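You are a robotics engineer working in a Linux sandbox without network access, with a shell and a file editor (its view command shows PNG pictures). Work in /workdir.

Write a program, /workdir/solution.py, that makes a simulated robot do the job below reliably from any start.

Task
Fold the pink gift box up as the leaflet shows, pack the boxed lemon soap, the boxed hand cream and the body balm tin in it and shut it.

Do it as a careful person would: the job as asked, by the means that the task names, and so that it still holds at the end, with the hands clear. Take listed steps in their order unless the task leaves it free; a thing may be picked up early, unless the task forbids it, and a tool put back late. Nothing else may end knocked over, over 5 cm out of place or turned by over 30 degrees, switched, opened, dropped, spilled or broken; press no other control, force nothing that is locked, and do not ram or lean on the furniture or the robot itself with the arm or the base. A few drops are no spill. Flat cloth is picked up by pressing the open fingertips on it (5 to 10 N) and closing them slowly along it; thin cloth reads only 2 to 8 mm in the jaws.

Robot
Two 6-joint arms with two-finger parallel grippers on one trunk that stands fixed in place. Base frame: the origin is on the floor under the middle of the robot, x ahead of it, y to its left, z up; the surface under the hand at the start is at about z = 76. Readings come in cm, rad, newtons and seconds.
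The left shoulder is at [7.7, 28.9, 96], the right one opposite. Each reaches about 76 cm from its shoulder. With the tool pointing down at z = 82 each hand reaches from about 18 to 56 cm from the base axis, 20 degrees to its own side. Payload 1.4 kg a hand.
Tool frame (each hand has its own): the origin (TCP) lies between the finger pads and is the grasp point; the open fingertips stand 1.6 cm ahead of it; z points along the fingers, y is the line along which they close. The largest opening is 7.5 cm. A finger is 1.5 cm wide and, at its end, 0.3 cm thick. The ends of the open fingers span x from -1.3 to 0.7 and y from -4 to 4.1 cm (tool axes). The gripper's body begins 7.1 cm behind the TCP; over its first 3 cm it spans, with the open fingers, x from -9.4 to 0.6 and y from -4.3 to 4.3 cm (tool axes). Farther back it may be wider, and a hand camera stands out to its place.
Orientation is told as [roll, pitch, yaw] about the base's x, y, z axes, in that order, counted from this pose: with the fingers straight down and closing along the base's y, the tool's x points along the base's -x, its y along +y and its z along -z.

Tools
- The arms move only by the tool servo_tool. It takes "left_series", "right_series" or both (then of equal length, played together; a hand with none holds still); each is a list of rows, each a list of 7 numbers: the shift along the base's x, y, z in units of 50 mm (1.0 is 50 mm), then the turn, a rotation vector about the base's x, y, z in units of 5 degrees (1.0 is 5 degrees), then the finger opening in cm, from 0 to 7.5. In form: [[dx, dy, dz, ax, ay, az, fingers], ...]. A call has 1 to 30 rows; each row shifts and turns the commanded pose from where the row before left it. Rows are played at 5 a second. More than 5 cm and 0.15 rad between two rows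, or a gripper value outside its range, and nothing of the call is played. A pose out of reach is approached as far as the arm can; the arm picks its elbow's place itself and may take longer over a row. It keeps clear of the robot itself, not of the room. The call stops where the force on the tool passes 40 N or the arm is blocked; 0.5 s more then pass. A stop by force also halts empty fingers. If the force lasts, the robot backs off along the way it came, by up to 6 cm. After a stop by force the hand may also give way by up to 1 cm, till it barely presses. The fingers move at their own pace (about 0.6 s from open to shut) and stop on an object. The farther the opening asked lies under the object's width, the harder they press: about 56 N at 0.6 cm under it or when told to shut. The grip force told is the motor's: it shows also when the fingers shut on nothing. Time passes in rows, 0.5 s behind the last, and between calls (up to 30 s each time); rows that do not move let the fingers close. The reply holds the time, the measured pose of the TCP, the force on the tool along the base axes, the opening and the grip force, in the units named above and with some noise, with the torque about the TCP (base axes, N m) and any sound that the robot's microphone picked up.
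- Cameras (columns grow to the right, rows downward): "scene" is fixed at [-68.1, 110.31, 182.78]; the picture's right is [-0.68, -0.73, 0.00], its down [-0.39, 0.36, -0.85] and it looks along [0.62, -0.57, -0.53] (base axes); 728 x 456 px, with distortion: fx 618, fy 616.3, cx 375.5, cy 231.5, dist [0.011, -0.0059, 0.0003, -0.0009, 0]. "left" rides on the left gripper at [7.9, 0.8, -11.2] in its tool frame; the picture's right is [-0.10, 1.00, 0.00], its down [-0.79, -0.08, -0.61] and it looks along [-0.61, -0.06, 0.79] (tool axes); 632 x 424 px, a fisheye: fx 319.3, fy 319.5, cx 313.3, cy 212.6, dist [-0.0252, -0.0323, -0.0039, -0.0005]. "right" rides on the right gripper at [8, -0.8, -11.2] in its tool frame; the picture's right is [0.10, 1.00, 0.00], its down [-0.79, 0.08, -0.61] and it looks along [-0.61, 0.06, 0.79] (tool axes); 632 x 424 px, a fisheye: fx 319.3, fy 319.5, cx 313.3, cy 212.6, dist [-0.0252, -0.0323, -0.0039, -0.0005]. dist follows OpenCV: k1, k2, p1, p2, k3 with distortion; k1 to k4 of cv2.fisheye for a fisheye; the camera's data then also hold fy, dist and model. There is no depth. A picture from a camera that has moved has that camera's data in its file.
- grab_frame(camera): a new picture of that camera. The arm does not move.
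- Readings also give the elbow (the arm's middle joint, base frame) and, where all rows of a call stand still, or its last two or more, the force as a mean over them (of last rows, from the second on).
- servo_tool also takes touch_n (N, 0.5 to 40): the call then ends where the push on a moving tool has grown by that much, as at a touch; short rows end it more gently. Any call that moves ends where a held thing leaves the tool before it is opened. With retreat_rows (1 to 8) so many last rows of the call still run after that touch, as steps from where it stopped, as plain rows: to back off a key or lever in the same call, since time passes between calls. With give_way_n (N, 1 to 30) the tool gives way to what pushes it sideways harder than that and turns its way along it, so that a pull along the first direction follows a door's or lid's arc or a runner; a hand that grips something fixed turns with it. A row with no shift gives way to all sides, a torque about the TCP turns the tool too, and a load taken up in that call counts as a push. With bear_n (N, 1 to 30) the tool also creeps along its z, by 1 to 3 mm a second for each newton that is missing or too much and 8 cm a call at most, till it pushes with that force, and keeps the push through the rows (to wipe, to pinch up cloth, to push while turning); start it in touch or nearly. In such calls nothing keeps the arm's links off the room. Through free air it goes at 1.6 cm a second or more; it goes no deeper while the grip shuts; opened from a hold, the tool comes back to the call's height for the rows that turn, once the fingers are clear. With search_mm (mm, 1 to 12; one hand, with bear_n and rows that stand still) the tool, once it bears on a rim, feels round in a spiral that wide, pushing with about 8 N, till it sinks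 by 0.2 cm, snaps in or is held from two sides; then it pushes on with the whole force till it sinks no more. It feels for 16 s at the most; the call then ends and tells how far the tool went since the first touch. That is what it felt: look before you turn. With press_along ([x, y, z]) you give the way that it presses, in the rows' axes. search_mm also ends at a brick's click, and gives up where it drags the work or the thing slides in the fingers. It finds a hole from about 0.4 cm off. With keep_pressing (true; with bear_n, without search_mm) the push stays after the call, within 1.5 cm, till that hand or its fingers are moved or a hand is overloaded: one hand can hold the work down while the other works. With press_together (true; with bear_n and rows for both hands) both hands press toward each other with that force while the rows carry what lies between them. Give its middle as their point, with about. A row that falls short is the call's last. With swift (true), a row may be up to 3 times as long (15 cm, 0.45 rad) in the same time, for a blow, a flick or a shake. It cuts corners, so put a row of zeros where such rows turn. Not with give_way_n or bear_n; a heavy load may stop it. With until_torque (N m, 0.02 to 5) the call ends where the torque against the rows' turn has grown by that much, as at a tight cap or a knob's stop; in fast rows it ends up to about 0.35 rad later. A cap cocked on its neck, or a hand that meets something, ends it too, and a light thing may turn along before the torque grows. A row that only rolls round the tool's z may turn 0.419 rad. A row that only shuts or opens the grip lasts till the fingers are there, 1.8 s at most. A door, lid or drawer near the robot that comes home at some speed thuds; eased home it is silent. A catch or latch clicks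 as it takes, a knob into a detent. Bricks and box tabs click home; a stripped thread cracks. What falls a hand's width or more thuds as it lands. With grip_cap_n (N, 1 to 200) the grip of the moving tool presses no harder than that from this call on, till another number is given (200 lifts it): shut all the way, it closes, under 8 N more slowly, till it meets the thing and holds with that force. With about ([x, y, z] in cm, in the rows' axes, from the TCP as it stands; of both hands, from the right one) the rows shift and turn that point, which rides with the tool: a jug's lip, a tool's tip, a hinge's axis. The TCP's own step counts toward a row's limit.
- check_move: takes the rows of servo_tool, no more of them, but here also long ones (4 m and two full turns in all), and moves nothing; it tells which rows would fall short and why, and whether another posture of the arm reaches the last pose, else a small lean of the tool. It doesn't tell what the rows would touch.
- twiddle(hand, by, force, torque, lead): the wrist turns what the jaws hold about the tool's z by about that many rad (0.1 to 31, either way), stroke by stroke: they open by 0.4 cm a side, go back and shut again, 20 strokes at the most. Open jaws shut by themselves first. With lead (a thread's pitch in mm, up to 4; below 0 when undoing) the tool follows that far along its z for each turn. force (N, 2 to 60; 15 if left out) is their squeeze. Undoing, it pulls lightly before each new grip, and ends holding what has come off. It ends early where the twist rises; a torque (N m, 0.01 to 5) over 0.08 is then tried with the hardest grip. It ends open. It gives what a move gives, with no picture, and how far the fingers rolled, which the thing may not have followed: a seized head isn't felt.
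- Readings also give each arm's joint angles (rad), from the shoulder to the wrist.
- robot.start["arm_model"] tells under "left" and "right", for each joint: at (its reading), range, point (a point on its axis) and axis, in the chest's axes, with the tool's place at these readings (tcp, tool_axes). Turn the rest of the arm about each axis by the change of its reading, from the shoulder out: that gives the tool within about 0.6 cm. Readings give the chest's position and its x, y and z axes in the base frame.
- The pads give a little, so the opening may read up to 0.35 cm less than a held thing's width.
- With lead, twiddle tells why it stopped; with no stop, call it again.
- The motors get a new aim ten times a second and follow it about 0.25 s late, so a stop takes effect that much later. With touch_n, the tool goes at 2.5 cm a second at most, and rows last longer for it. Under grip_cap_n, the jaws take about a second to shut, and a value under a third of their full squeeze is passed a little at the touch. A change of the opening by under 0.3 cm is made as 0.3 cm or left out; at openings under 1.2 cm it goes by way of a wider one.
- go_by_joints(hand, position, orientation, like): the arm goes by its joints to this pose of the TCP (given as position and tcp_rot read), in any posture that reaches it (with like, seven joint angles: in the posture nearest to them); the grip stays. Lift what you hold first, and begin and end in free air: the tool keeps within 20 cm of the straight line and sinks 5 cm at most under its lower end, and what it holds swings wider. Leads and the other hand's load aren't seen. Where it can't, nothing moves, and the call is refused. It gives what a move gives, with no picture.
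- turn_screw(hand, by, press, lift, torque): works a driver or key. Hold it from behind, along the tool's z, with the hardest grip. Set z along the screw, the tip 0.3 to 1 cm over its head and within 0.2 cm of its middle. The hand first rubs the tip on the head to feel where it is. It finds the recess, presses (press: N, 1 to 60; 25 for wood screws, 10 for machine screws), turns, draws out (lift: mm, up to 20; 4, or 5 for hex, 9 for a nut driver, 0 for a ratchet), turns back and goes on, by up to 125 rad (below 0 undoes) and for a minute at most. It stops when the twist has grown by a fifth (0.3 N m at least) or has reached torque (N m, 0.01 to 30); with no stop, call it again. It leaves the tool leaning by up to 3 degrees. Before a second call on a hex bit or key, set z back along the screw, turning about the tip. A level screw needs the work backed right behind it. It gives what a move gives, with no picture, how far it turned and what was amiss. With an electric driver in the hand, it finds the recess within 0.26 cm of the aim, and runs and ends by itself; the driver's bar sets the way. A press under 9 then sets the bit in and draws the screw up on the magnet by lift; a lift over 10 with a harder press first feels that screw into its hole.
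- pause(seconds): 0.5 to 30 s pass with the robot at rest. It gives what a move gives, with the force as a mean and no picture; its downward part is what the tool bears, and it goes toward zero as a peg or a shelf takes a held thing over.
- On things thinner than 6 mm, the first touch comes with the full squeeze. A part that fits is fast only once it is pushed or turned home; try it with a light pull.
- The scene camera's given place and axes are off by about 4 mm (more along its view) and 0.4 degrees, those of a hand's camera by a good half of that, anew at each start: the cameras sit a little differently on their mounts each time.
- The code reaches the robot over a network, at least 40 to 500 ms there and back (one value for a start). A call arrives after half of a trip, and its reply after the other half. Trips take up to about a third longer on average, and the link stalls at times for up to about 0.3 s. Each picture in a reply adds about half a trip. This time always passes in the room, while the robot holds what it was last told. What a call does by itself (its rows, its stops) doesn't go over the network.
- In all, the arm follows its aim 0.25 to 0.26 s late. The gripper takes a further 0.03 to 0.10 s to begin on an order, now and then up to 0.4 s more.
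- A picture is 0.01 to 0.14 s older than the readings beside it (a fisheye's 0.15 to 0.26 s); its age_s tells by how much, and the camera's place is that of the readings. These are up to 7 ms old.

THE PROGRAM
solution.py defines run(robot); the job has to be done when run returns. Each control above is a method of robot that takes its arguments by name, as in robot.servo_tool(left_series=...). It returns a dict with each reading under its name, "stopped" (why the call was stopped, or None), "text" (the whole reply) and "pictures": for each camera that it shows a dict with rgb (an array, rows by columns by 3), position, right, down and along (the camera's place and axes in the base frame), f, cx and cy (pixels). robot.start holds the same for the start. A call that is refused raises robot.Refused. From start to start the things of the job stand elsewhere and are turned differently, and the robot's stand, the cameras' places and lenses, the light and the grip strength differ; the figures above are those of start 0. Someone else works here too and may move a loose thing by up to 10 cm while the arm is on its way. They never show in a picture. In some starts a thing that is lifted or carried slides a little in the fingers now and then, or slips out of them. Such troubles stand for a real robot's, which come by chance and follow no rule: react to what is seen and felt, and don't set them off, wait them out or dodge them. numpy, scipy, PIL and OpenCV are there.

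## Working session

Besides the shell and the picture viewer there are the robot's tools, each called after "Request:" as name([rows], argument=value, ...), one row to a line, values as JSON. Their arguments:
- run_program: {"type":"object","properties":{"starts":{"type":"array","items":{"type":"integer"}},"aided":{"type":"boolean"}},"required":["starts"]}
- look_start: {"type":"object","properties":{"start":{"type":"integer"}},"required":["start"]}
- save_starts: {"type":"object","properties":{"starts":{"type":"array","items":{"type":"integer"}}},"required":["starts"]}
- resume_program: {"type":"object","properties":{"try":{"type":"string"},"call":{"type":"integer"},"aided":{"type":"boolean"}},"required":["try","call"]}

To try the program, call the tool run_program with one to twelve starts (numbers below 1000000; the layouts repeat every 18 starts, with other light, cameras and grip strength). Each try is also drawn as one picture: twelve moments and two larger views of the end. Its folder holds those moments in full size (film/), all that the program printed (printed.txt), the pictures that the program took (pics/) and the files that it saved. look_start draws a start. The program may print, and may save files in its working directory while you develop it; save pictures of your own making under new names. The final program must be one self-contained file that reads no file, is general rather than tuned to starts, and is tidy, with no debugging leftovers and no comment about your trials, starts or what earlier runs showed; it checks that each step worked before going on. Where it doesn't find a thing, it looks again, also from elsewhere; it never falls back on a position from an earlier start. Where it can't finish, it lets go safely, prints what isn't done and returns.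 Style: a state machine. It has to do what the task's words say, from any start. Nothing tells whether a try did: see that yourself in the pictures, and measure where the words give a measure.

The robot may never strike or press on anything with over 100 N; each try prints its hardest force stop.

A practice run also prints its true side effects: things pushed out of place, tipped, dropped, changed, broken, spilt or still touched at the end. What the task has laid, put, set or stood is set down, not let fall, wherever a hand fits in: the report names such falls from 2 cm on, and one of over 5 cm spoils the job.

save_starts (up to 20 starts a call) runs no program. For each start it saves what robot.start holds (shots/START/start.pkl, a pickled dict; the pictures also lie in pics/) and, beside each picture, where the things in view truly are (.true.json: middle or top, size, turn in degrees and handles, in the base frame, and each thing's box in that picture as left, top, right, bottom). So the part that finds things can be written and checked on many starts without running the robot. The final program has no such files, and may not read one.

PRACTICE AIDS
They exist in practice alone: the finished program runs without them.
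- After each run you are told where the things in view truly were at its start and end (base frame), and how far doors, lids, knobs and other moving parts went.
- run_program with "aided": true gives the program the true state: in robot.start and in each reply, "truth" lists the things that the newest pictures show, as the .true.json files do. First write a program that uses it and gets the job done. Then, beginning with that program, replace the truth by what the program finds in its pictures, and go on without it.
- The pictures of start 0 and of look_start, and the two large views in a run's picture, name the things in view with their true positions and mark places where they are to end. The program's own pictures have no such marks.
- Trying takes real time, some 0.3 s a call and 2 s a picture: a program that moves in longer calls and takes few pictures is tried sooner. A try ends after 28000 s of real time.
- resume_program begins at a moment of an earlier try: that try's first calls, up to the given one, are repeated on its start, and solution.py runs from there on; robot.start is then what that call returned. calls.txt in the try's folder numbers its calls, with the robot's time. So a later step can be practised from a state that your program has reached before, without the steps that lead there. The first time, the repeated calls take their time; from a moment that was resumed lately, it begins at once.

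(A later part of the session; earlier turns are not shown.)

```bash
cd /workdir; cat src/h_job.py
```

```text
# ---------------------------------------------------------------- the job

class State(enum.Enum):
    SURVEY = 'the box and the things around it are found'
    SIDES = 'the sides are up'
    EARS = 'the ears are turned in'
    FRONT_WALL = 'the front wall is rolled over the ears and locked'
    BACK_WALL = 'the back wall is up'
    WINGS = 'the wings of the lid are turned in'
    FLAP = 'the flap of the lid is turned in'
    PACK = 'the goods are packed'
    LID = 'the lid is shut'
    RECOVER = 'the hands have let go'
    DONE = 'the hands are clear'


class GiveUp(Exception):
    """A step has been tried too often."""


SIDE_STATIONS = {FAR: (32.5, -7, 0), NEAR: (38.5, -8, 0)}
EAR_STATION, FRONT_STATION, LID_STATION = (33.5, -10.4, 0), (32.5, -10.4, 0), (33, -7, 0)
WING_STATION, WING_TILT, FLAP_STATION, SHUT_STATION = (34, -2, -36), 16, (33, -2, -3), (33, -8, 0)
SURVEY_POSES = ((35, 6, 93, 0, 25, 0), (33, 6, 87, -80, 0, -10), (31, 4, 84, 20, -5, -25))
LEAFLET_POSES = (((27, 24, 98), 35, 15), ((24, 16, 100), 45, 30), ((24, 30, 100), 15, 30))
GOODS_POSES = ((40, 8, 92, 30), (42, 22, 92, 25), (34, 14, 100, 20), (28, 8, 95, 0))
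STUDY_ANGLES = ((-60, 20, 0), (0, 25, 0), (60, 20, 0), (0, 0, 0), (-60, 40, 0), (60, 40, 0), (0, 45, 0))
# How the creases may stand when a step has been broken off.
HALF_DONE = {
    State.SIDES: [{side_name(su): a} for su in (FAR, NEAR) for a in (5, 25, 50, 85)],
    State.EARS: [{ear_name(su, sv): a} for su in (FAR, NEAR) for sv in (FRONT, BACK) for a in (0, 45, 88)],
    State.FRONT_WALL: [dict(zip(FRONT_PANELS, a)) for a in ((0, 3, 6), (18, 5, 15), (28, 12, 45), (50, 12, 72), (60, 40, 70), (90, 78, 102))],
    State.BACK_WALL: [{'back wall': a, 'lid': 0} for a in (2, 20, 40)],
    State.WINGS: [{wing_name(su): a} for su in (FAR, NEAR) for a in (0, 45, 90)],
    State.FLAP: [{'flap': a} for a in (0, 30, 55)],
    State.LID: [dict(zip(LID_PANELS, a)) for a in ((40, 0, 55), (50, 25, 60), (52, 54, 70), (85, 70, 70), (90, 90, 90))]}


def pose_distance(a, b):
    return norm((a - b) * (1, 1, 25))


class Job:
    """The state machine. Each state does one piece of work, looks at the result and names the next state."""

    def __init__(self, robot):
        self.bot, self.tries, self.goods = Bot(robot), collections.Counter(), {}
        self.state, self.interrupted, self.packed, self.moves = State.SURVEY, None, set(), 0

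    def run(self):
        work = {State.SURVEY: self.survey, State.SIDES: self.raise_sides, State.EARS: self.turn_ears,
                State.FRONT_WALL: self.fold_front, State.BACK_WALL: self.raise_back, State.WINGS: self.turn_wings,
                State.FLAP: self.turn_flap, State.PACK: self.pack, State.LID: self.shut, State.RECOVER: self.recover}
        try:
            while self.state is not State.DONE:
                try:
                    self.state = work[self.state]()
                except (Setback, self.bot.robot.Refused) as trouble:
                    print(f'Setback: {trouble}.')
                    self.count('recovering', most=25)
                    self.interrupted = self.interrupted if self.state is State.RECOVER else self.state
                    self.state = State.RECOVER
        except GiveUp as reason:
            steps = list(State)[:-2]
            first = steps.index(self.interrupted if self.state is State.RECOVER else self.state)
            print(f'Stopped: {reason}. Not done: ' + '; '.join(step.value for step in steps[first:]) + '.')
        self.let_go()

    @property
    def box(self):
        return self.bot.box

    def count(self, *what, most):
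        self.tries[what] += 1
        if self.tries[what] > most:
            raise GiveUp(' '.join(map(str, what)) + f' was tried {most} times')

    # ------------------------------------------------------------ looking around

    def look_from(self, arm, tip, R, opening, guesses=()):
        """A view from a pose in the base frame, or None if the arm has no room there."""
        if not arm.flies_to_look(tip, R, opening):
            return None
        view = self.bot.view(arm.name)
        view.fit = self.bot.look(view, *guesses)
        return view

    def survey(self):
        bot = self.bot
        self.count('finding the box', most=3)
        pictures = bot.robot.start['pictures'] if self.tries['finding the box',] == 1 else {}
        views = [bot.view(camera, pictures.get(camera)) for camera in (SCENE, *HANDS)]
        bot.belief.reset(POSE, bot.seek(views, vec(35, 0, 0), (16, 24, rad(48))), (3, 3, .1))
        for view in views[1:]:
            bot.look(view)
        self.find_leaflet(views)
        for arm in bot.arms:
            s, y = SIDE[arm.name], np.clip(self.box.place[1] - 4, -8, 2)
            bot.other(arm).park()
            own = [self.look_from(arm, (x, y + s * side, z), hand(s * yaw, lean_u, s * lean_v), OPEN)
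                   for x, side, z, yaw, lean_u, lean_v in SURVEY_POSES]
            own = [view for view in own if view]
            if not any(view.fit.sound for view in own):
                raise Setback(f'the {arm.name} camera does not find the box')
            bot.belief.measure(PART[arm.name][SEAT], *fit_seat([view.picture for view in own], arm.seat))
            views += own
        for good in GOODS:
            self.find_good(good, views)
        self.mark_strip()
        return State.SIDES

    def find_leaflet(self, views):
        for tip, yaw, lean in LEAFLET_POSES:
            view = self.look_from(self.bot.left, tip, rz(rad(yaw)) @ hand(0, lean), SHUT)
            views = views + [view] * bool(view)
            leaflet = find_leaflet(views)
            if leaflet is not None:
                self.bot.things['leaflet'] = leaflet
                return

    def note_good(self, good, pose):
        if pose is not None:
            self.goods[good], self.bot.things[good.name] = pose, good.balls(pose)
        return pose is not None

    def find_good(self, good, views):
        """Find a good in these views or, failing that, in new ones from here and there."""
        bot, around = self.bot, self.goods.get(good, vec(55, -3))
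        for view in views:
            view.place(bot.belief.state)
        if self.note_good(good, find_good(good, views, around, 32, TABLE + .8)):
            return True
        for (x, y, z, lean), arm in itertools.product(GOODS_POSES, bot.arms[::-1]):
            bot.other(arm).park()
            view = self.look_from(arm, (x, SIDE[arm.name] * y - 4, z), hand(0, lean), SHUT)
            if view and self.note_good(good, find_good(good, [view], around, 45, TABLE + .8)):
                return True
        return False

    def mark_strip(self):
        """The goods lie in a row on a wooden strip, with tall things behind it."""
        places = np.array([pose[:3] * (U + V) for pose in self.goods.values()])
        if len(places) > 1:
            along = np.linalg.svd(places - places.mean(0))[2][0]
            axes = np.array([np.cross(along, UP) * np.sign(along[1]), along, UP])
            middle, length = places.mean(0) + TABLE * UP, np.arange(-19, 19.1, 2)
            self.bot.things['strip'] = balls(grid((-3, 0, 3), length, [.5]) @ axes + middle, .6)
            behind = np.vstack([grid([6.5], length, np.arange(1, 9, 2)), grid([9], length, np.arange(9, 17, 2))])
            self.bot.things['behind'] = balls(behind @ axes + middle, .8)

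    def look_at_box(self, guesses):
        """Look the box over from several sides until two views agree with what is believed, then look at what is in doubt."""
        bot, agreed = self.bot, 0
        for pose, arm in itertools.product(OVERVIEWS, bot.arms):
            if agreed < 2:
                bot.other(arm).park()
                view = self.look_from(arm, *arm.overview(*pose), SHUT, guesses)
                agreed += bool(view and view.fit.sound)
        if not agreed:
            views = [bot.view(camera) for camera in (SCENE, *HANDS)]
            bot.belief.reset(POSE, bot.seek(views, vec(35, -5, 0), (18, 26, rad(60))), (3, 3, .1))
            raise Setback('the box is not seen')
        for arm in bot.arms:
            if bot.doubted:
                bot.other(arm).park()
                bot.doubted = None if arm.looks_at(bot.doubted, guesses) else bot.doubted
        bot.doubted = None

    # ------------------------------------------------------------ placing the box

    def clearance(self, pose, tilt=0., nudge=0.):
        """The gap between the box at some pose and the things around it, if the strip with the goods gave way by a nudge."""
        card = Box(np.r_[pose, rad(tilt), self.box.state[4:]]).surface(rims=True)
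        things = np.vstack([TRUNK, *(b + vec(nudge * (name not in ('leaflet', 'behind')), 0, 0, 0) for name, b in self.bot.things.items())])
        things = things[norm(things[:, :2] - pose[:2], axis=1) < 38]
        return (cdist(card, things[:, :3]) - things[:, 3]).min()

    def station(self, wanted, routines, leeway=2.5, tilt=0.):
        """A pose near the wanted one with room for some routines, or at least for the first; None if the box may stay."""
        here, standing = self.box.state[POSE], self.standing_sides()
        wanted, enough = vec(*wanted[:2], rad(wanted[2]) if standing else here[2]), .2 - .3 * self.moves

        def roomy(pose, slack, count=None):
            return self.bot.can(lambda bot: [routine(bot) for routine in routines[:count]], pose, slack)

        if self.moves > 4 or pose_distance(here, wanted) < leeway + self.moves and roomy(here, enough):
            return None
        offsets = grid(np.arange(-6, 6.1), np.arange(-10, 10.1, 2), rad([0, -5, 5, -10, 10]) if standing else [0])
        poses = wanted + sorted(offsets, key=lambda offset: pose_distance(offset, 0))
        for count, slack, nudge in ((None, .9, 0), (None, .4, 0), (1, .9, 0), (1, .4, 0), (1, .4, 1.5), (1, .4, 2.5), (1, 0, 3.2)):
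            nudge *= bool(standing)
            if count and roomy(here, min(slack - .1, enough), count):
                return None
            on_the_way = min(slack, self.clearance(here, tilt, nudge) - .3)
            for pose in itertools.islice((pose for pose in poses if self.clearance(pose, tilt, nudge) > slack), 100):
                if roomy(pose, slack, count) and all(self.clearance(p, tilt, nudge) > on_the_way for p in np.linspace(here, pose, 5)[1:-1]):
                    off = pose_distance(here, pose)
                    return None if off < .7 or off < leeway + self.moves and roomy(here, enough, count) else pose
        if roomy(here, -.5, 1):
            return None
        raise GiveUp('there is no place at which the arms have room')

    def standing_sides(self):
        return [su for su in (NEAR, FAR) if self.box[side_name(su)] > 70]

    def moved_for(self, wanted, routines, leeway=2.5):
        """Move the box if some routines need that, and tell whether it did."""
        pose, bot = self.station(wanted, routines, leeway), self.bot
        self.moves = 0 if pose is None else self.moves + 1
        if pose is None:
            return False
        self.count('moving the box', most=30)
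        if bot.left.hold == 'side':
            release_side(bot.left)
        here, standing = self.box.state[POSE], self.standing_sides()
        if standing:
            holds = [(side_arm(bot, su).name, su) for su in standing] + [(side_arm(bot, -su).name, su) for su in standing]
            move, ways = carry_box, [(*hold, here + part * (pose - here)) for part in (1, .5, .25) for hold in holds]
        else:
            travel = np.r_[(pose - here)[:2], 0] / .7
            travel *= min(1, 12 / norm(travel))
            middle = np.clip(-.3 * travel @ self.box.axes[:, 0], -4, 4)
            hands = HANDS if self.box.world(-5 * V)[1] + .2 * travel[1] > 0 else HANDS[::-1]
            move, ways = drag_blank, list(itertools.product(hands, np.linspace(middle, 7, 4), [travel]))
        possible = (way for slack in (.6, 0, -.8) for way in ways if bot.can(lambda b: move(b, *way), here, slack))
        move(bot, *next(possible, ways[0]))
        return True

    # ------------------------------------------------------------ folding

    def raise_sides(self):
        todo = [su for su in (FAR, NEAR) if self.box[side_name(su)] < 81]
        if not todo:
            return State.EARS
        su = todo[0]
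        name = side_name(su)
        bends, lifts = self.tries['loosening the', name], self.tries['lifting the', name]
        loose = bends > lifts and self.box[name] > (7 if bends > lifts + 1 else 11)
        steps = [('loosening the', loosen_far_side if su == FAR else loosen_near_side),
                 ('lifting the', functools.partial(lift_side, su=su)),
                 ('creasing the', functools.partial(crease_side, su=su, extra=3 * self.tries['creasing the', name]))]
        steps = steps[2 if self.box[name] > 30 else int(loose):]
        if not self.moved_for(SIDE_STATIONS[su], [step for _, step in steps], 4 if len(steps) == 3 else 20):
            self.count(steps[0][0], name, most=6)
            steps[0][1](self.bot)
        return State.SIDES

    def ears_to_turn(self, ends):
        return [(su, sv) for sv in ends for su in (NEAR, FAR)
                if not 83 < self.box[ear_name(su, sv)] < 98 and self.tries['turning the', ear_name(su, sv)] < 3]

    def turn_ear(self, bot, su, sv):
        angle = bot.box[ear_name(su, sv)]
        turn_ear(bot, su, sv, 151 if angle < 60 else 60 if angle > 98 else 160)

    def turn_ears(self):
        todo = self.ears_to_turn((FRONT, BACK))
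        if not todo:
            return State.FRONT_WALL
        if not self.moved_for(EAR_STATION, [functools.partial(self.turn_ear, su=su, sv=sv) for su, sv in todo], 3):
            self.count('turning the', ear_name(*todo[0]), most=3)
            self.turn_ear(self.bot, *todo[0])
        return State.EARS

    def fold_front(self):
        wall, bend = self.box['front wall'], inner_bend(self.box)
        if wall > 82 and bend > 160:
            if self.tries['level_wall_top',]:
                return State.BACK_WALL
            steps = (level_wall_top,)
        elif wall > 15 and bend > 30:
            steps = (roll_front,)
        else:
            steps = (loosen_front, prefold_front, roll_front)[int(on_inner_wall(wall, bend, INNER_WALL, 0)[2] > 1.3):]
        if not self.moved_for(FRONT_STATION, steps, 2.5 if len(steps) == 3 else 20):
            self.count(steps[0].__name__, most=5)
            steps[0](self.bot)
        return State.FRONT_WALL

    def raise_back(self):
        if self.box['back wall'] > 28:
            return State.WINGS
        ears = self.ears_to_turn([BACK])
        if ears:
            self.count('turning the', ear_name(*ears[0]), most=3)
            self.turn_ear(self.bot, *ears[0])
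        elif not self.moved_for(LID_STATION, [raise_lid]):
            self.count('raising the back wall', most=4)
            raise_lid(self.bot)
        return State.BACK_WALL

    def turn_wings(self):
        todo = [su for su in (NEAR, FAR) if self.box[wing_name(su)] < 84]
        if not todo:
            return State.FLAP
        pose = self.station(WING_STATION, [lambda bot: (hold_tray(bot, bot.box.state[POSE], WING_TILT), fold_wing(bot, todo[0]))],
                            6, WING_TILT)
        if pose is not None or self.box['base'] < 5:
            self.bot.right.park()
            hold_tray(self.bot, self.box.state[POSE] if pose is None else pose, WING_TILT)
        self.count('turning the', wing_name(todo[0]), most=4)
        fold_wing(self.bot, todo[0])
        return State.WINGS

    def turn_flap(self):
        if self.box['flap'] > 42:
            self.bot.right.park()
            if self.bot.left.hold:
                release_side(self.bot.left)
            return State.PACK
        pose = self.station(FLAP_STATION, [lambda bot: (hold_tray(bot), fold_flap(bot))], 3)
        if pose is not None or self.box['base'] > 5 or self.bot.left.hold != 'side':
            self.bot.right.park()
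            hold_tray(self.bot, self.box.state[POSE] if pose is None else pose)
        self.count('turning the flap', most=4)
        fold_flap(self.bot)
        return State.FLAP

    # ------------------------------------------------------------ packing and shutting

    def pack(self):
        bot, todo = self.bot, [good for good in GOODS if good not in self.packed]
        if not todo:
            return State.LID
        good = todo[0]
        self.count('packing the', good.name, most=12)
        if not (good.name in bot.things or self.study_good(good) or self.find_good(good, [bot.view(camera) for camera in HANDS])):
            raise Setback(f'the {good.name} is not seen')
        pose = self.goods[good]
        inside = not is_tipped(pose) and on_free_floor(self.box, good, pose)
        settled = inside and (at_own_spot(self.box, good, pose) or len(todo) == 1 or self.tries['packing the', good.name] > 6)
        grasp = None if settled else plan_grasp(bot, good, pose)
        if grasp:
            self.fetch(good, grasp)
        elif inside:
            self.packed.add(good)
        elif distance_from_arms(pose) > 48 and not is_tipped(pose):
            self.see_good(draw_nearer(bot, good, pose), good, pose, 10, TABLE + .7)
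        else:
            slide_free(bot, good, pose)
            del bot.things[good.name]
        return State.PACK

    def fetch(self, good, grasp):
        """Hover over a good and, if it is still there, take it to its spot."""
        bot, arm, before = self.bot, grasp.arm, self.goods[good]
        bot.other(arm).park()
        arm.fly(*raised(in_box_axes(self.box, grasp.tip, grasp.R), 5)[:2], opening=min(OPEN, good.size[1] + 3))
        if not is_tipped(before):
            if not self.see_good(arm, good, before, 14, before[2]) or norm((self.goods[good] - before)[:2]) > 1.5:
                bot.things.pop(good.name, None)
                return
            grasp = plan_grasp(bot, good, self.goods[good], grasp)
        if grasp:
            try:
                pack_good(bot, good, self.goods[good], grasp)
            finally:
                self.goods[good] = self.box.world(arm.where())
            self.see_good(arm, good, self.goods[good], 8, TABLE + .3)

    def see_good(self, arm, good, around, radius, height):
        """Look for a good from where an arm is; if it is not seen there, forget where it was."""
        view = self.bot.view(arm.name)
        self.bot.look(view)
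        self.bot.things.pop(good.name, None)
        return self.note_good(good, find_good(good, [view], around, radius, height))

    def study_good(self, good):
        """Look from three sides at where a good was lost, since it may have fallen and may lie anyhow."""
        if good not in self.goods:
            return False
        place, views = vec(*self.goods[good][:2], TABLE + 2), []
        for arm in self.bot.arms[::1 if place[1] > 0 else -1]:
            for angles in STUDY_ANGLES:
                if len(views) < 3:
                    self.bot.other(arm).park()
                    view = self.look_from(arm, place - hand(*angles) @ vec(4, 0, 12), hand(*angles), SHUT)
                    views += [view] * bool(view)
        for view in views:
            view.place(self.bot.belief.state)
        return self.note_good(good, find_good(good, views, place, 13))

    def shut(self):
        if lid_is_down(self.box):
            self.count('checking the lid', most=6)
            return State.DONE if lid_stays_shut(self.bot) else State.LID
        for good in GOODS:
            self.bot.things.pop(good.name, None)
        if not self.moved_for(SHUT_STATION, [shut_lid], 7):
            self.count('shutting the lid', most=3)
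            shut_lid(self.bot)
        return State.LID

    # ------------------------------------------------------------ letting go

    def let_go(self):
        """Set down what the hands hold, open them, and take them away from the box."""
        for arm in self.bot.arms[::-1]:
            for step in (self.put_back, self.set_down, self.open_fingers, self.draw_back, Arm.park):
                try:
                    step(arm)
                except (Setback, self.bot.robot.Refused) as trouble:
                    print(f'While letting go: {trouble}.')

    def put_back(self, arm):
        """Take a good that is still in the fingers back over the place from which it came."""
        if len(arm.load) and arm.width > 2 and norm((arm.where() - arm.grasp.at)[:2]) > 2:
            arm.rise(CARRY_HEIGHT)
            arm.fly(vec(*arm.grasp.at[:2], CARRY_HEIGHT), arm.grasp.R, floor=CARRY_HEIGHT - 1)

    def set_down(self, arm):
        at, R = arm.pose()
        if arm.hold == 'side' and at[2] > arm.grasp.at[2] + .8:
            self.bot.belief.expect('base', 0, .2)
            arm.move(arm.grasp)
        elif len(arm.load) and arm.width > 2:
            arm.move(Goal(vec(*at[:2], arm.grasp.at[2]), R), speed=1)
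        elif arm.give.any():
            arm.move(Goal(at, R))

    def open_fingers(self, arm):
        arm.load = arm.load[:0]
        if arm.width > .1 and arm.where()[2] < 25 or arm.cap < FULL_GRIP:
            arm.grip(min(OPEN, arm.width + 2))

    def draw_back(self, arm):
        """Draw the fingers back along themselves, or else straight up, until they are above the box and clear of it."""
        arm.hold = None
        for _ in range(4):
            at, R = arm.pose()
            if at[2] > 8 and arm.room(arm.links(), arm.opening, self.bot.obstacles(arm)) > 1.5:
                return
            back, fixtures = at - 3 * R[:, 2] + UP, self.bot.fixtures()
            free = arm.gap(arm.solve(back, R)[0], arm.opening, fixtures) > 1
            arm.move(Goal(back if free else at + 3 * UP, R))

    def recover(self):
        self.let_go()
        if self.interrupted is not State.SURVEY:
            self.bot.belief.loosen(2, 6, 6)
            self.look_at_box(HALF_DONE.get(self.interrupted, ()))
        return self.interrupted


def run(robot):
    Job(robot).run()
```

```bash
cd /workdir; cat src/g_pack.py
```

```text
# ---------------------------------------------------------------- packing

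GRASP_HEIGHT, CARRY_HEIGHT = .7, 8.
SPOTS = {CREAM: ((5, 0, 90),), TIN: tuple((-2.8, 3.5, a) for a in range(0, 180, 30)), SOAP: ((-2.5, -3.8, 0), (-3.3, -3.2, 90))}
OTHER_SPOTS = tuple(itertools.product(np.arange(-4.5, 5, 1.5), np.arange(-5, 5, 1.5), (0, 90)))
TABLE_SPOTS = tuple(itertools.product((14, 16, 18), range(-24, 25, 4), range(0, 180, 30)))
FREE_FLOOR = np.array([(-7.6, -8), (7.6, 6.9)])


class Grasp(NamedTuple):
    """How an arm is to take a good (base frame) and where it is to set it down (the box's axes)."""
    arm: Arm
    tip: np.ndarray
    R: np.ndarray
    spot: Goal


def grasp_axes(azimuth, across, along):
    """A hand that closes across some direction, tipped across and along that direction (degrees)."""
    return rz(rad(azimuth)) @ rx(rad(across)) @ ry(rad(along)) @ DOWN


def on_free_floor(box, good, pose):
    """Whether a good lies in the box where neither the wings nor the flap will meet it."""
    points = box.local(good.outline(pose))
    return (points[:, :2] > FREE_FLOOR[0]).all() and (points[:, :2] < FREE_FLOOR[1]).all() and points[:, 2].max() < 4.4


def at_own_spot(box, good, pose):
    return any(norm(box.local(pose[:3])[:2] - (u, v)) < 2 and (good.round or abs(np.sin(pose[3] - box.state[2] - rad(angle))) < .3)
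               for u, v, angle in SPOTS[good])


def distance_from_arms(pose):
    return min(norm(pose[:2] - SHOULDER[h]) for h in HANDS)


def things_around(bot, good):
    card = bot.box.surface(rims=True)
    return np.vstack([balls(card[card[:, 2] > TABLE + .6], .14), TRUNK,
                      *(b for name, b in bot.things.items() if name not in (good.name, 'strip'))])


def find_spot(bot, arm, good, along, things, spots):
    """The roomiest of these spots at which a hand that is tipped so far can set the good down, or None."""
    box, others = bot.box, np.vstack([b for name, b in bot.things.items() if name != good.name] + [TRUNK])
    card, found = box.surface(), []
    for u, v, angle in spots:
        pose = np.r_[box.world(vec(u, v, .3)), box.state[2] + rad(angle)]
        body, at = good.balls(pose)[:, :3], vec(u, v, .3 + GRASP_HEIGHT)
        handy = norm(pose[:2] - SHOULDER[arm.name]) < 48 and cdist(body, card).min() > 3.5
        if (handy or on_free_floor(box, good, pose)) and cdist(body, others[:, :3]).min() > 2.9:
            for R in (grasp_axes(angle + flip, 0, along) for flip in (0, 180)):
                postures, margins = zip(*(arm.solve(at + rise * UP, R) for rise in (0, 3, 7)))
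                if min(margins) > .13:
                    gap = min(arm.gap(q, good.size[1] + 1, things) for q in postures)
                    found.append((min(gap, 1.3) + .1 * min(*margins, .5), Goal(at, R)))
    room, spot = max(found, key=lambda entry: entry[0], default=(0, None))
    return spot if room > .45 else None


def plan_grasp(bot, good, pose, like=None):
    """The most upright way (like an earlier one) to take a good and put it in the box or, from far off, nearer by; or None."""
    arms, least_margin, least_gap = ([like.arm], .05, 0) if like else (bot.arms, .08, .3)
    things, tip, opening = things_around(bot, good), good.placed(GRASP_HEIGHT * UP, pose), min(OPEN, good.size[1] + 2)
    azimuths = range(0, 360, 15 if good.round else 180)
    most = 0 if good.round else deg(np.arctan(1.6 / good.size[1]))
    choices = ([(SPOTS[good], 0)] + [(OTHER_SPOTS, 50)] * int(not on_free_floor(bot.box, good, pose))
               + [(TABLE_SPOTS, 7)] * int(distance_from_arms(pose) > 51))
    ways = [way for way in itertools.product(range(-24, 25, 3), range(-40, 41, 5), choices) if abs(way[0]) <= most]
    spot_for = functools.lru_cache(None)(lambda arm, along, spots: find_spot(bot, arm, good, along, things, spots))
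    for across, along, (spots, _) in sorted(ways, key=lambda way: abs(way[0]) + .3 * abs(way[1]) + way[2][1]):
        found = []
        for arm, azimuth in itertools.product(arms, azimuths):
            R = attitude(pose) @ grasp_axes(azimuth, across, along)
            postures, margins = zip(*(arm.reach(tip + rise * UP, R) for rise in (0, 5)))
            if (min(margins) > least_margin and (not like or norm(rotvec(R @ like.R.T)) < .45)
                    and R[2, 2] < -.68 and abs(R[2, 1]) < rad(most + 10)
                    and (hand_corners(opening)[8:] @ R.T + tip)[:, 2].min() > TABLE + 1.5
                    and min(arm.gap(q, opening, things) for q in postures) > least_gap and spot_for(arm, along, spots)):
                found.append((min(margins), Grasp(arm, tip, R, spot_for(arm, along, spots))))
        if found:
            return max(found, key=lambda entry: entry[0])[1]
    return None


def in_box_axes(box, tip, R):
    return Goal(box.local(tip), box.axes.T @ R)


def raised(goal, height):
    return goal._replace(at=goal.at + height * UP)


def pack_good(bot, good, pose, grasp):
    """Take a good from where the hand hovers over it, and set it down in the box."""
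    arm, width, spot = grasp.arm, good.size[1], grasp.spot
    goal = in_box_axes(bot.box, grasp.tip, grasp.R)

    def check_hold():
        if abs(arm.width - width) > .8:
            raise Setback(f'the {good.name} is not in the fingers')

    del bot.things[good.name]
    arm.follow(raised(goal, 2.5), speed=2, repeats=1)
    arm.follow(goal, speed=1.5, tolerance=.3, repeats=2)
    arm.grip(SHUT, 25, rows=6)
    check_hold()
    arm.load, arm.grasp = (good.outline(pose) - grasp.tip) @ grasp.R, goal
    arm.move(raised(goal, 2.5), speed=1)
    check_hold()
    places = ([raised(goal, 6).at] if is_tipped(pose) else
              [vec(*goal.at[:2] - 3 * unit(way[:2]), max(CARRY_HEIGHT, goal.at[2] + 3)) for way in (goal.at, U + V, V, U - V)])
    arm.move(Goal(max(places, key=lambda at: min(.3, arm.gap(arm.solve(at, goal.R)[0], width, bot.fixtures()))), goal.R), speed=2)
    check_hold()
    arm.fly(vec(*spot.at[:2], CARRY_HEIGHT), spot.R, floor=CARRY_HEIGHT - 1)
    check_hold()
    before = bot.box.place
    arm.glance()
    if norm(bot.box.place - before) > 1:
        arm.fly(vec(*spot.at[:2], CARRY_HEIGHT), spot.R, floor=CARRY_HEIGHT - 1)
    arm.follow(raised(spot, 6), raised(spot, 3), speed=2, repeats=1)
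    arm.follow(spot, speed=1, repeats=1)
    check_hold()
    arm.load = arm.load[:0]
    arm.grip(width + 1, rows=3)
    arm.move(raised(spot, 7), speed=2.5)


def stroke(bot, good, start, end, force=0.):
    """Take the shut fingertips of the hand that has room for it from one place to another (base frame), pressing down."""
    things = things_around(bot, good)
    for lean, yaw, arm in itertools.product(range(10, 56, 5), (90, -90, 0), bot.arms[::1 if start[1] > 0 else -1]):
        away = start[:2] - SHOULDER[arm.name]
        R = rz(np.arctan2(away[1], away[0])) @ hand(yaw, lean)
        postures, margins = zip(*(arm.reach(p, R) for p in (start + 4 * UP, start, end)))
        if min(margins) > .08 and min(arm.gap(q, SHUT, things) for q in postures) > 0:
            start, end = (in_box_axes(bot.box, p, R) for p in (start, end))
            goals = [Goal(at, start.R, -force * UP) for at in np.linspace(start.at, end.at, 4)]
            bot.other(arm).park()
            arm.fly(*raised(start, 4)[:2], opening=SHUT)
            arm.follow(raised(start, 2.5), start, repeats=2)
            if force:
                arm.move(*goals, speed=.5)
            else:
                arm.follow(*goals[1:], repeats=1)
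            arm.move(Goal(end.at + .2 * (start.at - end.at) + UP, end.R), raised(end, 7))
            return arm
    raise Setback(f'no hand gets at the {good.name}')


def draw_nearer(bot, good, pose):
    """Hook a fingertip behind one end of a good and draw that end toward the robot."""
    toward = unit(np.r_[SHOULDER[LEFT if pose[1] > 0 else RIGHT] - pose[:2], 0])
    along = polar(U, V, deg(pose[3]))
    along *= np.sign(along @ toward) * (not good.round)
    behind = unit(-toward + (toward @ along) * along)
    start = pose[:3] + along * (good.size[0] / 2 - 1.2) + behind * (good.size[1] / 2 + 1.5) + UP
    return stroke(bot, good, start, start - behind * (1.5 + .5 * good.size[0]))


def slide_free(bot, good, pose):
    """Press on a good that leans, stands on edge or lies close to something, and draw it to where it can lie free."""
    axes, things, body = attitude(pose), things_around(bot, good), good.balls(pose)[:, :3]
    middle = pose[:3] + good.size[2] / 2 * UP
    downhill = unit(axes[:, 0 if good is CREAM else 2] * (U + V))
    travels = (5 * downhill, -5 * downhill) if is_tipped(pose) else 2.5 * CIRCLE
    travel = max(travels, key=lambda way: (cdist(body + way, things[:, :3]) - things[:, 3]).min())
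    top = middle + (np.array(good.size) / 2 / (np.abs(axes[2]) + 1e-6)).min() * UP
    return stroke(bot, good, top, vec(*(top + travel)[:2], TABLE + good.size[2] + .3 if is_tipped(pose) else top[2]), 5)
```

```bash
cd /workdir; cat src/d_robot.py
```

```text
# ---------------------------------------------------------------- the robot

OPEN, SHUT, FULL_GRIP = 7.5, 0., 200.
PLATE_RIM = grid([PLATE[1, 0]], range(-42, 43), np.linspace(*PLATE[:, 2], 5))
TRUNK = np.array([(x, y, z, .8) for x, z in ((16.4, 80), (16.4, 82.5), (16.4, 85), (13, 85), (9, 85))
                  for y in range(-42, 43, 2)] + [(-4.5, 0, z, 3) for z in range(86, 140, 3)])
JOINT_TRAVEL = vec(35, 35, 30, 22, 20, 8)
NO_GIVE, MOST_GIVE = np.zeros(6), rad([5, 7, 6, 13, 13, 13])
PARKING = (((24, 21, 96), 0, 0, 0), ((32, 38, 97), 0, 0, 0), ((36, 46, 97), -40, 20, -10), ((22, 30, 99), 0, 0, 0))
OVERVIEWS = ((0, 2, 17, 0, 0), (0, 6, 14, -70, -15), (-6, 10, 22, 0, 0))


class Goal(NamedTuple):
    """A pose of the hand in the box's axes, the load that it is to exert there, and its opening."""
    at: np.ndarray
    R: np.ndarray
    force: np.ndarray = ZERO
    torque: np.ndarray = ZERO
    opening: float = None


class Arm:
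    """One arm. Its joints are soft: the order leads the joints by the give that makes a force."""

    def __init__(self, bot, name):
        self.bot, self.name = bot, name
        start = bot.robot.start
        self.take(start)
        self.order, self.give, self.anchor = self.joints, NO_GIVE, self.joints
        self.opening, self.cap, self.least_margin = OPEN, FULL_GRIP, 0.
        self.hold, self.grasp, self.load = None, None, np.zeros((0, 3))
        (tip, R, *_), (position, axes) = forward(name, self.joints), camera_pose(start['pictures'][name])
        self.seat = R.T @ (position - tip), R.T @ axes

    def take(self, reply):
        R = Rotation.from_euler('xyz', reply[self.name + '_tcp_rot']).as_matrix() @ DOWN
        self.joints = inverse(self.name, reply[self.name + '_position'] + R @ TIP, R)[0]
        self.width, self.force = reply[self.name + '_grip_width'], np.array(reply[self.name + '_contact_force'])

    @property
    def errors(self):
        return self.bot.belief.state[PART[self.name]]

    def frame(self, links):
        return forward(self.name, links, self.errors[SHIFT])

    def reach(self, tip, R):
        return inverse(self.name, tip - self.errors[SHIFT], R)

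    def balls(self):
        return arm_balls(self.frame(self.links()), self.opening)

    def error(self, q, give, errors=None):
        """How far the links stand from the motors' readings."""
        e = self.errors if errors is None else errors
        return e[OFFSET] + e[PLAY] + e[FLEX] * (gravity_torque(self.name, q) - STIFFNESS * give)

    def links(self):
        return self.joints + self.error(self.joints, self.order - self.joints)

    def aimed_links(self):
        return self.order - self.give + self.error(self.order - self.give, self.give)

    def order_for(self, links, give):
        order = links - self.error(links - self.error(links, give), give) + give
        return np.clip(order, LIMITS[:, 0] + .02, LIMITS[:, 1] - .02)

    def order_toward(self, tip, R, give, opening, before):
        """The order for a pose, or for the nearest one that the arm reaches and that keeps it off its own plate."""
        for _ in range(3):
            links, margin = self.reach(tip, R)
            if margin < .03:
                links, misfit = nearest(self.name, tip - self.errors[SHIFT], R, before)
                if misfit > 2.5:
                    raise Setback(f'a place is out of the {self.name} arm\'s reach')
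            order = self.order_for(links, give)
            lacking = self.bot.caution - .2 - self.plate_gap(order, opening)
            if lacking <= 0:
                break
            tip = tip + (lacking + .1) * U
        return order

    def pose(self, pad=ZERO):
        """Where a spot of the hand is, and the hand's axes, in the box's axes."""
        box, (tip, R, *_) = self.bot.box, self.frame(self.links())
        return box.local(tip + R @ pad), box.axes.T @ R

    def where(self, pad=ZERO):
        return self.pose(pad)[0]

    def solve(self, at, R, pad=ZERO, box=None):
        """Link angles and their margin for a pose in the box's axes."""
        box = box or self.bot.box
        return self.reach(box.world(at - R @ pad), box.axes @ R)

    def way(self, goals, pad=ZERO, speed=1.5, spin=.1, give=None, opening=None):
        """Rows of (order, give, opening) that take a spot of the hand straight from goal to goal."""
        box, rows, order = self.bot.box, [], self.order
        tip, R, *_ = self.frame(self.aimed_links())
        at, R, held = box.local(tip + R @ pad), box.axes.T @ R, self.give
        opening = self.opening if opening is None else opening
        for goal in goals:
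            _, _, places, axes = self.frame(self.solve(goal.at, goal.R, pad, box)[0])
            load = np.cross(axes, box.world(goal.at) - places) / 100 @ box.axes @ goal.force + axes @ box.axes @ goal.torque
            wanted = load / STIFFNESS if give is None else give
            swing, wide = rotvec(goal.R @ R.T), opening if goal.opening is None else goal.opening
            count = int(max(norm(goal.at - at) / speed, norm(swing) / spin + norm(wanted - held) / .04)) + 1
            for t in np.arange(1, count + 1) / count:
                axes, part, gape = turn(t * swing) @ R, held + t * (wanted - held), opening + t * (wide - opening)
                order = self.order_toward(box.world(at + t * (goal.at - at) - axes @ pad), box.axes @ axes, part, gape, order)
                rows.append((order, part, gape))
            at, R, held, opening = goal.at, goal.R, wanted, wide
        return rows

    def move(self, *goals, cap=None, **manner):
        self.bot.play({self: self.way(goals, **manner)}, **self.limit(cap))

    def present_give(self):
        give = self.order - self.joints
        return give / max(1, np.abs(give / MOST_GIVE).max())

    def follow(self, *goals, pad=ZERO, speed=.7, tolerance=.2, repeats=3):
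        """Go from goal to goal, each time making up for what the hand fell short by."""
        for i, goal in enumerate(goals + goals[-1:] * repeats):
            if i >= len(goals) and norm(self.where(pad) - goal.at) < tolerance:
                break
            self.move(goal, pad=pad, speed=speed, give=self.present_give())

    def limit(self, cap):
        """Options that cap the fingers' force; a cap stays until it is changed."""
        options, self.cap = {} if cap in (None, self.cap) else {'grip_cap_n': cap}, cap or self.cap
        return options

    def grip(self, opening, cap=FULL_GRIP, rows=4):
        self.bot.play({self: [(self.order, self.give, opening)] * rows}, **self.limit(cap))

    def holds_card(self):
        return .1 < self.width < .6

    def carries(self):
        """Whether the fingers are meant to be shut hard on something."""
        return len(self.load) > 0 or self.opening == SHUT and self.cap == FULL_GRIP

    def rise(self, height, opening=None):
        (at, R), other = self.pose(), self.bot.other(self)
        if self.hold and not other.hold and self.gap(self.solve(vec(*at[:2], height), R)[0], OPEN, other.balls()) < 3:
            other.park()
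        self.hold = None
        if at[2] < height:
            self.move(Goal(vec(*at[:2], height), R, opening=opening), speed=2.5)

    def fade(self, q):
        self.bot.belief.fade(self.name, min(.97, np.exp(-norm(q - self.anchor) / 1.2)))
        self.anchor = q

    def gap(self, q, opening, things):
        """The least gap between the arm and these balls."""
        frame, middles, radii = self.frame(q), things[:, :3], things[:, 3]
        tip, R, *_ = frame
        near = norm(middles - tip, axis=1) < 32
        close = (middles[near] - tip) @ R
        return min((hand_distance(close, opening) - radii[near]).min(initial=9),
                   (cdist(self.load, close) - radii[near]).min(initial=9),
                   *((segment_distance(middles, a, b) - radii).min() - radius for a, b, radius in limbs(frame)[1:]))

    def plate_gap(self, order, opening):
        """The gap that the robot reckons between its own plate and the hand, which it takes to be where it is ordered."""
        tip, R, *_ = forward(self.name, order)
        return hand_distance((PLATE_RIM[norm(PLATE_RIM - tip, axis=1) < 22] - tip) @ R, opening).min(initial=9)

    def room(self, q, opening, things):
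        """The least gap between the arm and these balls, the table and its own shoulder."""
        tip, R, P, _ = self.frame(q)
        corners = hand_corners(opening) @ R.T + tip
        return min(self.gap(q, opening, things), corners[:, 2].min() - TABLE,
                   segment_distance(corners, P[0] - 12 * UP, P[1]).min() - 6,
                   segment_distance(corners, P[1], P[2]).min() - 4)

    def route(self, start, end, opening, floor):
        """Postures from start to end between which the arm keeps clear of everything."""
        things, chance = self.bot.obstacles(self), np.random.default_rng(0)
        ends = [(q, self.room(q, opening, things)) for q in (start, end)]

        def free(a, b):
            for q in chance.permutation(np.linspace(a, b, int(np.abs(b - a) @ JOINT_TRAVEL / 2) + 2)):
                needed = min(2, *(gap - .3 + .1 * np.abs(q - at) @ JOINT_TRAVEL for at, gap in ends))
                if self.room(q, opening, things) < needed or self.frame(q)[0][2] < TABLE + floor:
                    return False
            return True

        for attempt in range(2000):
            count = 0 if attempt == 0 else 1 + attempt % 2 * (attempt > 60)
            detour = [np.clip(start + t * (end - start) + chance.normal(0, min(.1 + attempt * .003, .6), 6),
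                              LIMITS[:, 0] + .15, LIMITS[:, 1] - .15) for t in np.sort(chance.random(count))]
            postures = [start, *detour, end]
            if all(free(a, b) for a, b in zip(postures, postures[1:])):
                return postures
        raise Setback(f'the {self.name} arm finds no free way')

    def check_order(self, tolerance):
        """The robot drops an order without a word if the hand shifts between two calls; a free hand then hangs far from it."""
        if norm(self.force) < 6 and norm(tool_step(self.name, self.joints, self.order)[0]) > tolerance:
            self.order, self.give = self.joints, NO_GIVE

    def fly_to(self, links, opening=None, floor=0.):
        """Go through free air to a posture, with the fingertips at least so far above the table."""
        opening, self.hold = self.opening if opening is None else opening, None
        self.check_order(2.2)
        self.fade(links)
        postures = self.route(self.aimed_links(), links, max(opening, self.width), floor)
        rows = []
        for a, b in zip(postures, postures[1:]):
            count = int(max(np.abs(b - a) @ JOINT_TRAVEL / 4, np.abs(b - a).max() / .14)) + 1
            rows += [(self.order_for(q, NO_GIVE), NO_GIVE, opening) for q in np.linspace(a, b, count + 1)[1:]]
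        self.bot.play({self: rows})

    def fly(self, at, R, pad=ZERO, opening=None, floor=0.):
        opening, box = self.opening if opening is None else opening, self.bot.box
        order = self.order_toward(box.world(at - R @ pad), box.axes @ R, NO_GIVE, opening, self.solve(at, R, pad)[0])
        self.fly_to(order + self.error(order, NO_GIVE), opening, floor)

    def park(self):
        """Go out of the way of the box and of the other arm."""
        s, things = SIDE[self.name], self.bot.obstacles(self)
        places = [self.reach(vec(x, s * y, z), hand(s * yaw, lean_u, s * lean_v))[0]
                  for (x, y, z), yaw, lean_u, lean_v in PARKING[self.name == RIGHT:]]
        best = max(places, key=lambda q: min(self.room(q, OPEN, things), 3.5))
        if np.abs(best - self.links()).max() > .15:
            self.rise(9.5 if self.hold else 2)
            self.fly_to(best)
            self.check_order(1.1)

    def glance(self, *guesses):
        return self.bot.look(self.bot.view(self.name), *guesses)

    def flies_to_look(self, tip, R, opening):
        """Fly to a pose in the base frame if there is room for that, and tell whether there was."""
        links, margin = self.reach(vec(*tip), R)
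        if margin < .08 or self.room(links, opening, self.bot.obstacles(self)) < 1.5:
            return False
        self.fly_to(links, opening)
        return True

    def overview(self, u, v, z, yaw, lean):
        s = SIDE[self.name]
        x, y, z = self.bot.box.world(vec(u, s * v, z))
        return (np.clip(x, 27, 42), y, z), hand(s * yaw, 0, s * lean)

    def viewpoints(self, name):
        """Postures in which the hand's camera should show the angle of a panel, the best first."""
        bot, box, index, rated = self.bot, self.bot.box, crease_index(name), []
        view = View(self.name, bot.robot.start['pictures'][self.name], bot.gains[self.name], bot.other(self).balls())
        view.position, view.axes = self.camera_at(self.joints, NO_GIVE, self.errors)
        view.blank_out(*self.frame(self.joints + self.error(self.joints, NO_GIVE))[:2], SHUT)
        things, middle = bot.obstacles(self), box.middle(name)
        for angles, spot in itertools.product(grid(range(-90, 91, 45), (0, 25), (-30, 0, 30)), ((2, 0, 9), (6, 0, 13))):
            links, margin = self.reach(middle - hand(*angles) @ spot, hand(*angles))
            if margin > .15 and self.room(links, OPEN, things) > 3:
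                view.position, view.axes = self.camera_at(self.order_for(links, NO_GIVE), NO_GIVE, self.errors)
                edges = Edges(view, box)
                slopes = np.abs((edges.motion[:, index] * view.slope(edges.point, edges.normal)).sum(1))
                worth = np.minimum(slopes, 40) @ np.where(edges.lined, .6, 1) * ramp(len(slopes), 25, 80)
                rated.append((worth / (1 + np.abs(links - self.joints) @ JOINT_TRAVEL / 120), links))
        return [links for worth, links in sorted(rated, key=lambda pair: -pair[0]) if worth > 50]

    def looks_at(self, name, guesses):
        """Look at a panel from the best places until it shows, and tell whether it did."""
        for links in self.viewpoints(name)[:9:3]:
            self.fly_to(links, SHUT)
            if self.bot.look(self.bot.view(self.name), *guesses, about=name).shows(name):
                return True
        return False

    def inspect(self, name, *guesses, from_here=True):
        """Measure the angle of a panel that has just been worked on, if need be from other places."""
        bot, free = self.bot, self.bot.other(self) if self.hold else self
        if not (from_here and bot.look(bot.view(self.name), *guesses, about=name).shows(name) or free.looks_at(name, guesses)):
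            bot.doubted = name
            raise Setback(f'the {name} is not seen')

    def hover(self, at, R, pad=ZERO, opening=None):
        """Fly to where a piece of work begins, and make sure that the box is still in its place."""
        self.fly(at, R, pad, opening)
        before, fit = self.bot.box.place, self.glance()
        if fit and (norm(self.bot.box.place - before) > 2.5 or fit.expected[0] > 50 and fit.share < .35):
            raise Setback('the box is not where it was')

    def camera_at(self, q, give, errors):
        tip, R, *_ = forward(self.name, q + self.error(q, give, errors), errors[SHIFT])
        return tip + R @ (self.seat[0] + errors[SEAT][:3]), R @ turn(errors[SEAT][3:]) @ self.seat[1]


class Bot:
    """Both arms, the cameras and what is believed about the box and the things around it."""

    def __init__(self, robot):
        self.robot, self.belief, self.heard = robot, Belief(), ''
        self.left, self.right = self.arms = Arm(self, LEFT), Arm(self, RIGHT)
        self.gains = {camera: white_balance(picture) for camera, picture in robot.start['pictures'].items()}
        self.things, self.caution, self.doubted = {}, .4, None

    @property
    def box(self):
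        return self.belief.box

    def arm(self, name):
        return self.left if name == LEFT else self.right

    def other(self, arm):
        return self.arm(OTHER[arm.name])

    def fixtures(self):
        return np.vstack([TRUNK, *self.things.values()])

    def obstacles(self, arm):
        card = self.box.surface(rims=True)
        return np.vstack([balls(card[card[:, 2] > TABLE + .6], .15), self.fixtures(), self.other(arm).balls()])

    def play(self, ways, **options):
        """Play each arm's rows, those of two arms stretched to the same length."""
        length, rows = max(map(len, ways.values())), {arm: [(arm.order, arm.give, arm.opening)] for arm in ways}
        for i in range(1, length + 1):
            targets = {arm: way[-(-i * len(way) // length) - 1] for arm, way in ways.items()}
            steps = [tool_step(arm.name, rows[arm][-1][0], target[0]) for arm, target in targets.items()]
            count = int(max(max(norm(shift) / 4.5, norm(swing) / .135) for shift, swing in steps)) + 1
            for arm, (order, give, opening) in targets.items():
                rows[arm] += [(q, give, opening) for q in np.linspace(rows[arm][-1][0], order, count + 1)[1:]]
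        for i in range(0, max(map(len, rows.values())) - 1, 30):
            series = {arm.name + '_series': servo_rows(arm.name, own[i:i + 31]) for arm, own in rows.items()}
            reply = self.robot.servo_tool(**series, **options)
            loss = re.search(r'row (\d+) \((\w+) hand\): the held thing left', reply['stopped'] or '')
            done = i + (int(loss[1]) if loss else 30)
            for arm, own in rows.items():
                arm.order, arm.give, arm.opening = own[:done + 1][-1]
            if loss and not self.arm(loss[2]).carries():
                rest = {arm: rows.get(arm, [])[done:] or [(arm.order, arm.give, arm.opening)] for arm in self.arms}
                self.take(reply)
                return self.play(rest)
            if self.take(reply):
                raise Setback(reply['stopped'] or 'an arm fell short of its place')

    def take(self, reply):
        """Take in a reply, and tell whether the robot has dropped an arm's order."""
        for arm in self.arms:
            arm.take(reply)
        self.heard += ' '.join(line for line in reply['text'].splitlines() if line.startswith('heard'))
        self.caution += .4 * ("would meet the robot's body" in reply['text'] and self.caution < 1.5)
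        short = [arm for arm in self.arms if reply['stopped'] or f'{arm.name} hand out of reach' in reply['text']]
        for arm in short:
            arm.order, arm.give = arm.joints, NO_GIVE
        return bool(short)

    def wait(self, seconds):
        self.take(self.robot.pause(seconds=seconds))

    def view(self, camera, picture=None):
        picture = picture or self.robot.grab_frame(camera=camera)['pictures'][camera]
        hiding = np.vstack([arm.balls() for arm in self.arms if arm.name != camera])
        if camera == SCENE:
            return View(camera, picture, self.gains[camera], hiding)
        arm, (position, axes) = self.arm(camera), camera_pose(picture)
        R = axes @ arm.seat[1].T
        q = inverse(camera, position - R @ arm.seat[0], R)[0]
        arm.fade(q)
        view = View(camera, picture, self.gains[camera], hiding, functools.partial(arm.camera_at, q, arm.order - q))
        view.place(self.belief.state)
        view.blank_out(*arm.frame(q + arm.error(q, arm.order - q))[:2], arm.width)
        return view

    def look(self, view, *guesses, about=None):
        """Update the belief from a view, trying it also with each guess at crease angles; about one panel, only if that shows."""
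        priors = [copy.deepcopy(self.belief) for _ in range(1 + len(guesses))]
        for prior, guess in zip(priors[1:], guesses):
            for name, angle in guess.items():
                prior.expect(name, angle, 8)
        fit = max((Fit(view, prior) for prior in priors), key=lambda f: f.score)
        if fit.share < .75:
            view.place(self.belief.state)
            pose = self.seek([view], self.belief.state[POSE], (12, 12, rad(24)))
            for prior in priors:
                prior.reset(POSE, pose, (2, 2, .1))
            moved = max((Fit(view, prior) for prior in priors), key=lambda f: f.score)
            fit = moved if moved.score > fit.score + 25 else fit
        if fit.shows(about) if about else fit.sound:
            self.belief = fit.belief
        view.place(self.belief.state)
        return fit

    def can(self, routine, pose, slack):
        """Whether the arms would have room for a routine with the box at some pose."""
        try:
            routine(Rehearsal(self, pose, slack))
        except Setback:
            return False
        return True

    def seek(self, views, around, spans):
        points = self.box.local(self.box.surface())
        return search(views, points, np.ones(len(points)), around, spans)[0]


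class StandIn(Arm):
    """An arm in a rehearsal: it goes straight from goal to goal."""

    def __init__(self, bot, arm):
        self.__dict__.update(arm.__dict__, bot=bot, least_margin=.06 + .06 * bot.slack, hold=None)

    def way(self, goals, pad=ZERO, opening=None, **_):
        return super().way(goals, pad, speed=99, spin=9, opening=opening)

    def order_toward(self, tip, R, give, opening, before):
        links, margin = self.reach(tip, R)
        if margin < self.least_margin:
            raise Setback(f'a place is out of the {self.name} arm\'s reach')
        return self.order_for(links, give)

    def follow(self, *goals, pad=ZERO, **_):
        self.move(*goals, pad=pad)

    def fly_to(self, links, opening=None, floor=0.):
        self.bot.play({self: [(self.order_for(links, NO_GIVE), NO_GIVE, self.opening if opening is None else opening)]})

    def rise(self, height, opening=None):
        self.hold = None

    def glance(self, *guesses):
        return None

    def inspect(self, name, *guesses, **_):
        pass

    def park(self):
        self.hold = None


class Rehearsal(Bot):
    """Goes through moves in thought, with the box at some pose, and raises Setback where room is short."""

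    def __init__(self, bot, pose, slack):
        self.belief, self.slack, self.heard = copy.deepcopy(bot.belief), slack, ''
        self.belief.state[POSE] = pose
        self.left, self.right = self.arms = [StandIn(self, arm) for arm in bot.arms]
        self.things, self.fixed, self.caution = bot.things, bot.fixtures(), bot.caution

    def play(self, ways, **options):
        for arm, way in ways.items():
            for arm.order, arm.give, arm.opening in way:
                arm.joints, arm.width = arm.order - arm.give, max(arm.opening, .2)
                other = self.other(arm)
                if (joint_margin(arm.order) < arm.least_margin - .035
                        or arm.plate_gap(arm.order, arm.opening) < self.slack + self.caution
                        or arm.gap(arm.links(), arm.opening, self.fixed) < self.slack
                        or other.hold and arm.gap(arm.links(), arm.opening, other.balls()) < self.slack + 1):
                    raise Setback(f'the {arm.name} arm has no room')

    def wait(self, seconds):
        pass


def tool_step(h, a, b):
    """The shift of the tool centre point and the turn of the hand between two postures."""
    (tip_a, R_a, *_), (tip_b, R_b, *_) = forward(h, a), forward(h, b)
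    return tip_b - tip_a - (R_b - R_a) @ TIP, rotvec(R_b @ R_a.T)


def servo_rows(h, rows):
    """What servo_tool takes to lead a hand on from the first of these rows of (order, give, opening)."""
    steps = [(*tool_step(h, a[0], b[0]), b[2]) for a, b in zip(rows, rows[1:])]
    return [np.r_[shift / 5, deg(swing) / 5, opening].tolist() for shift, swing, opening in steps]
```

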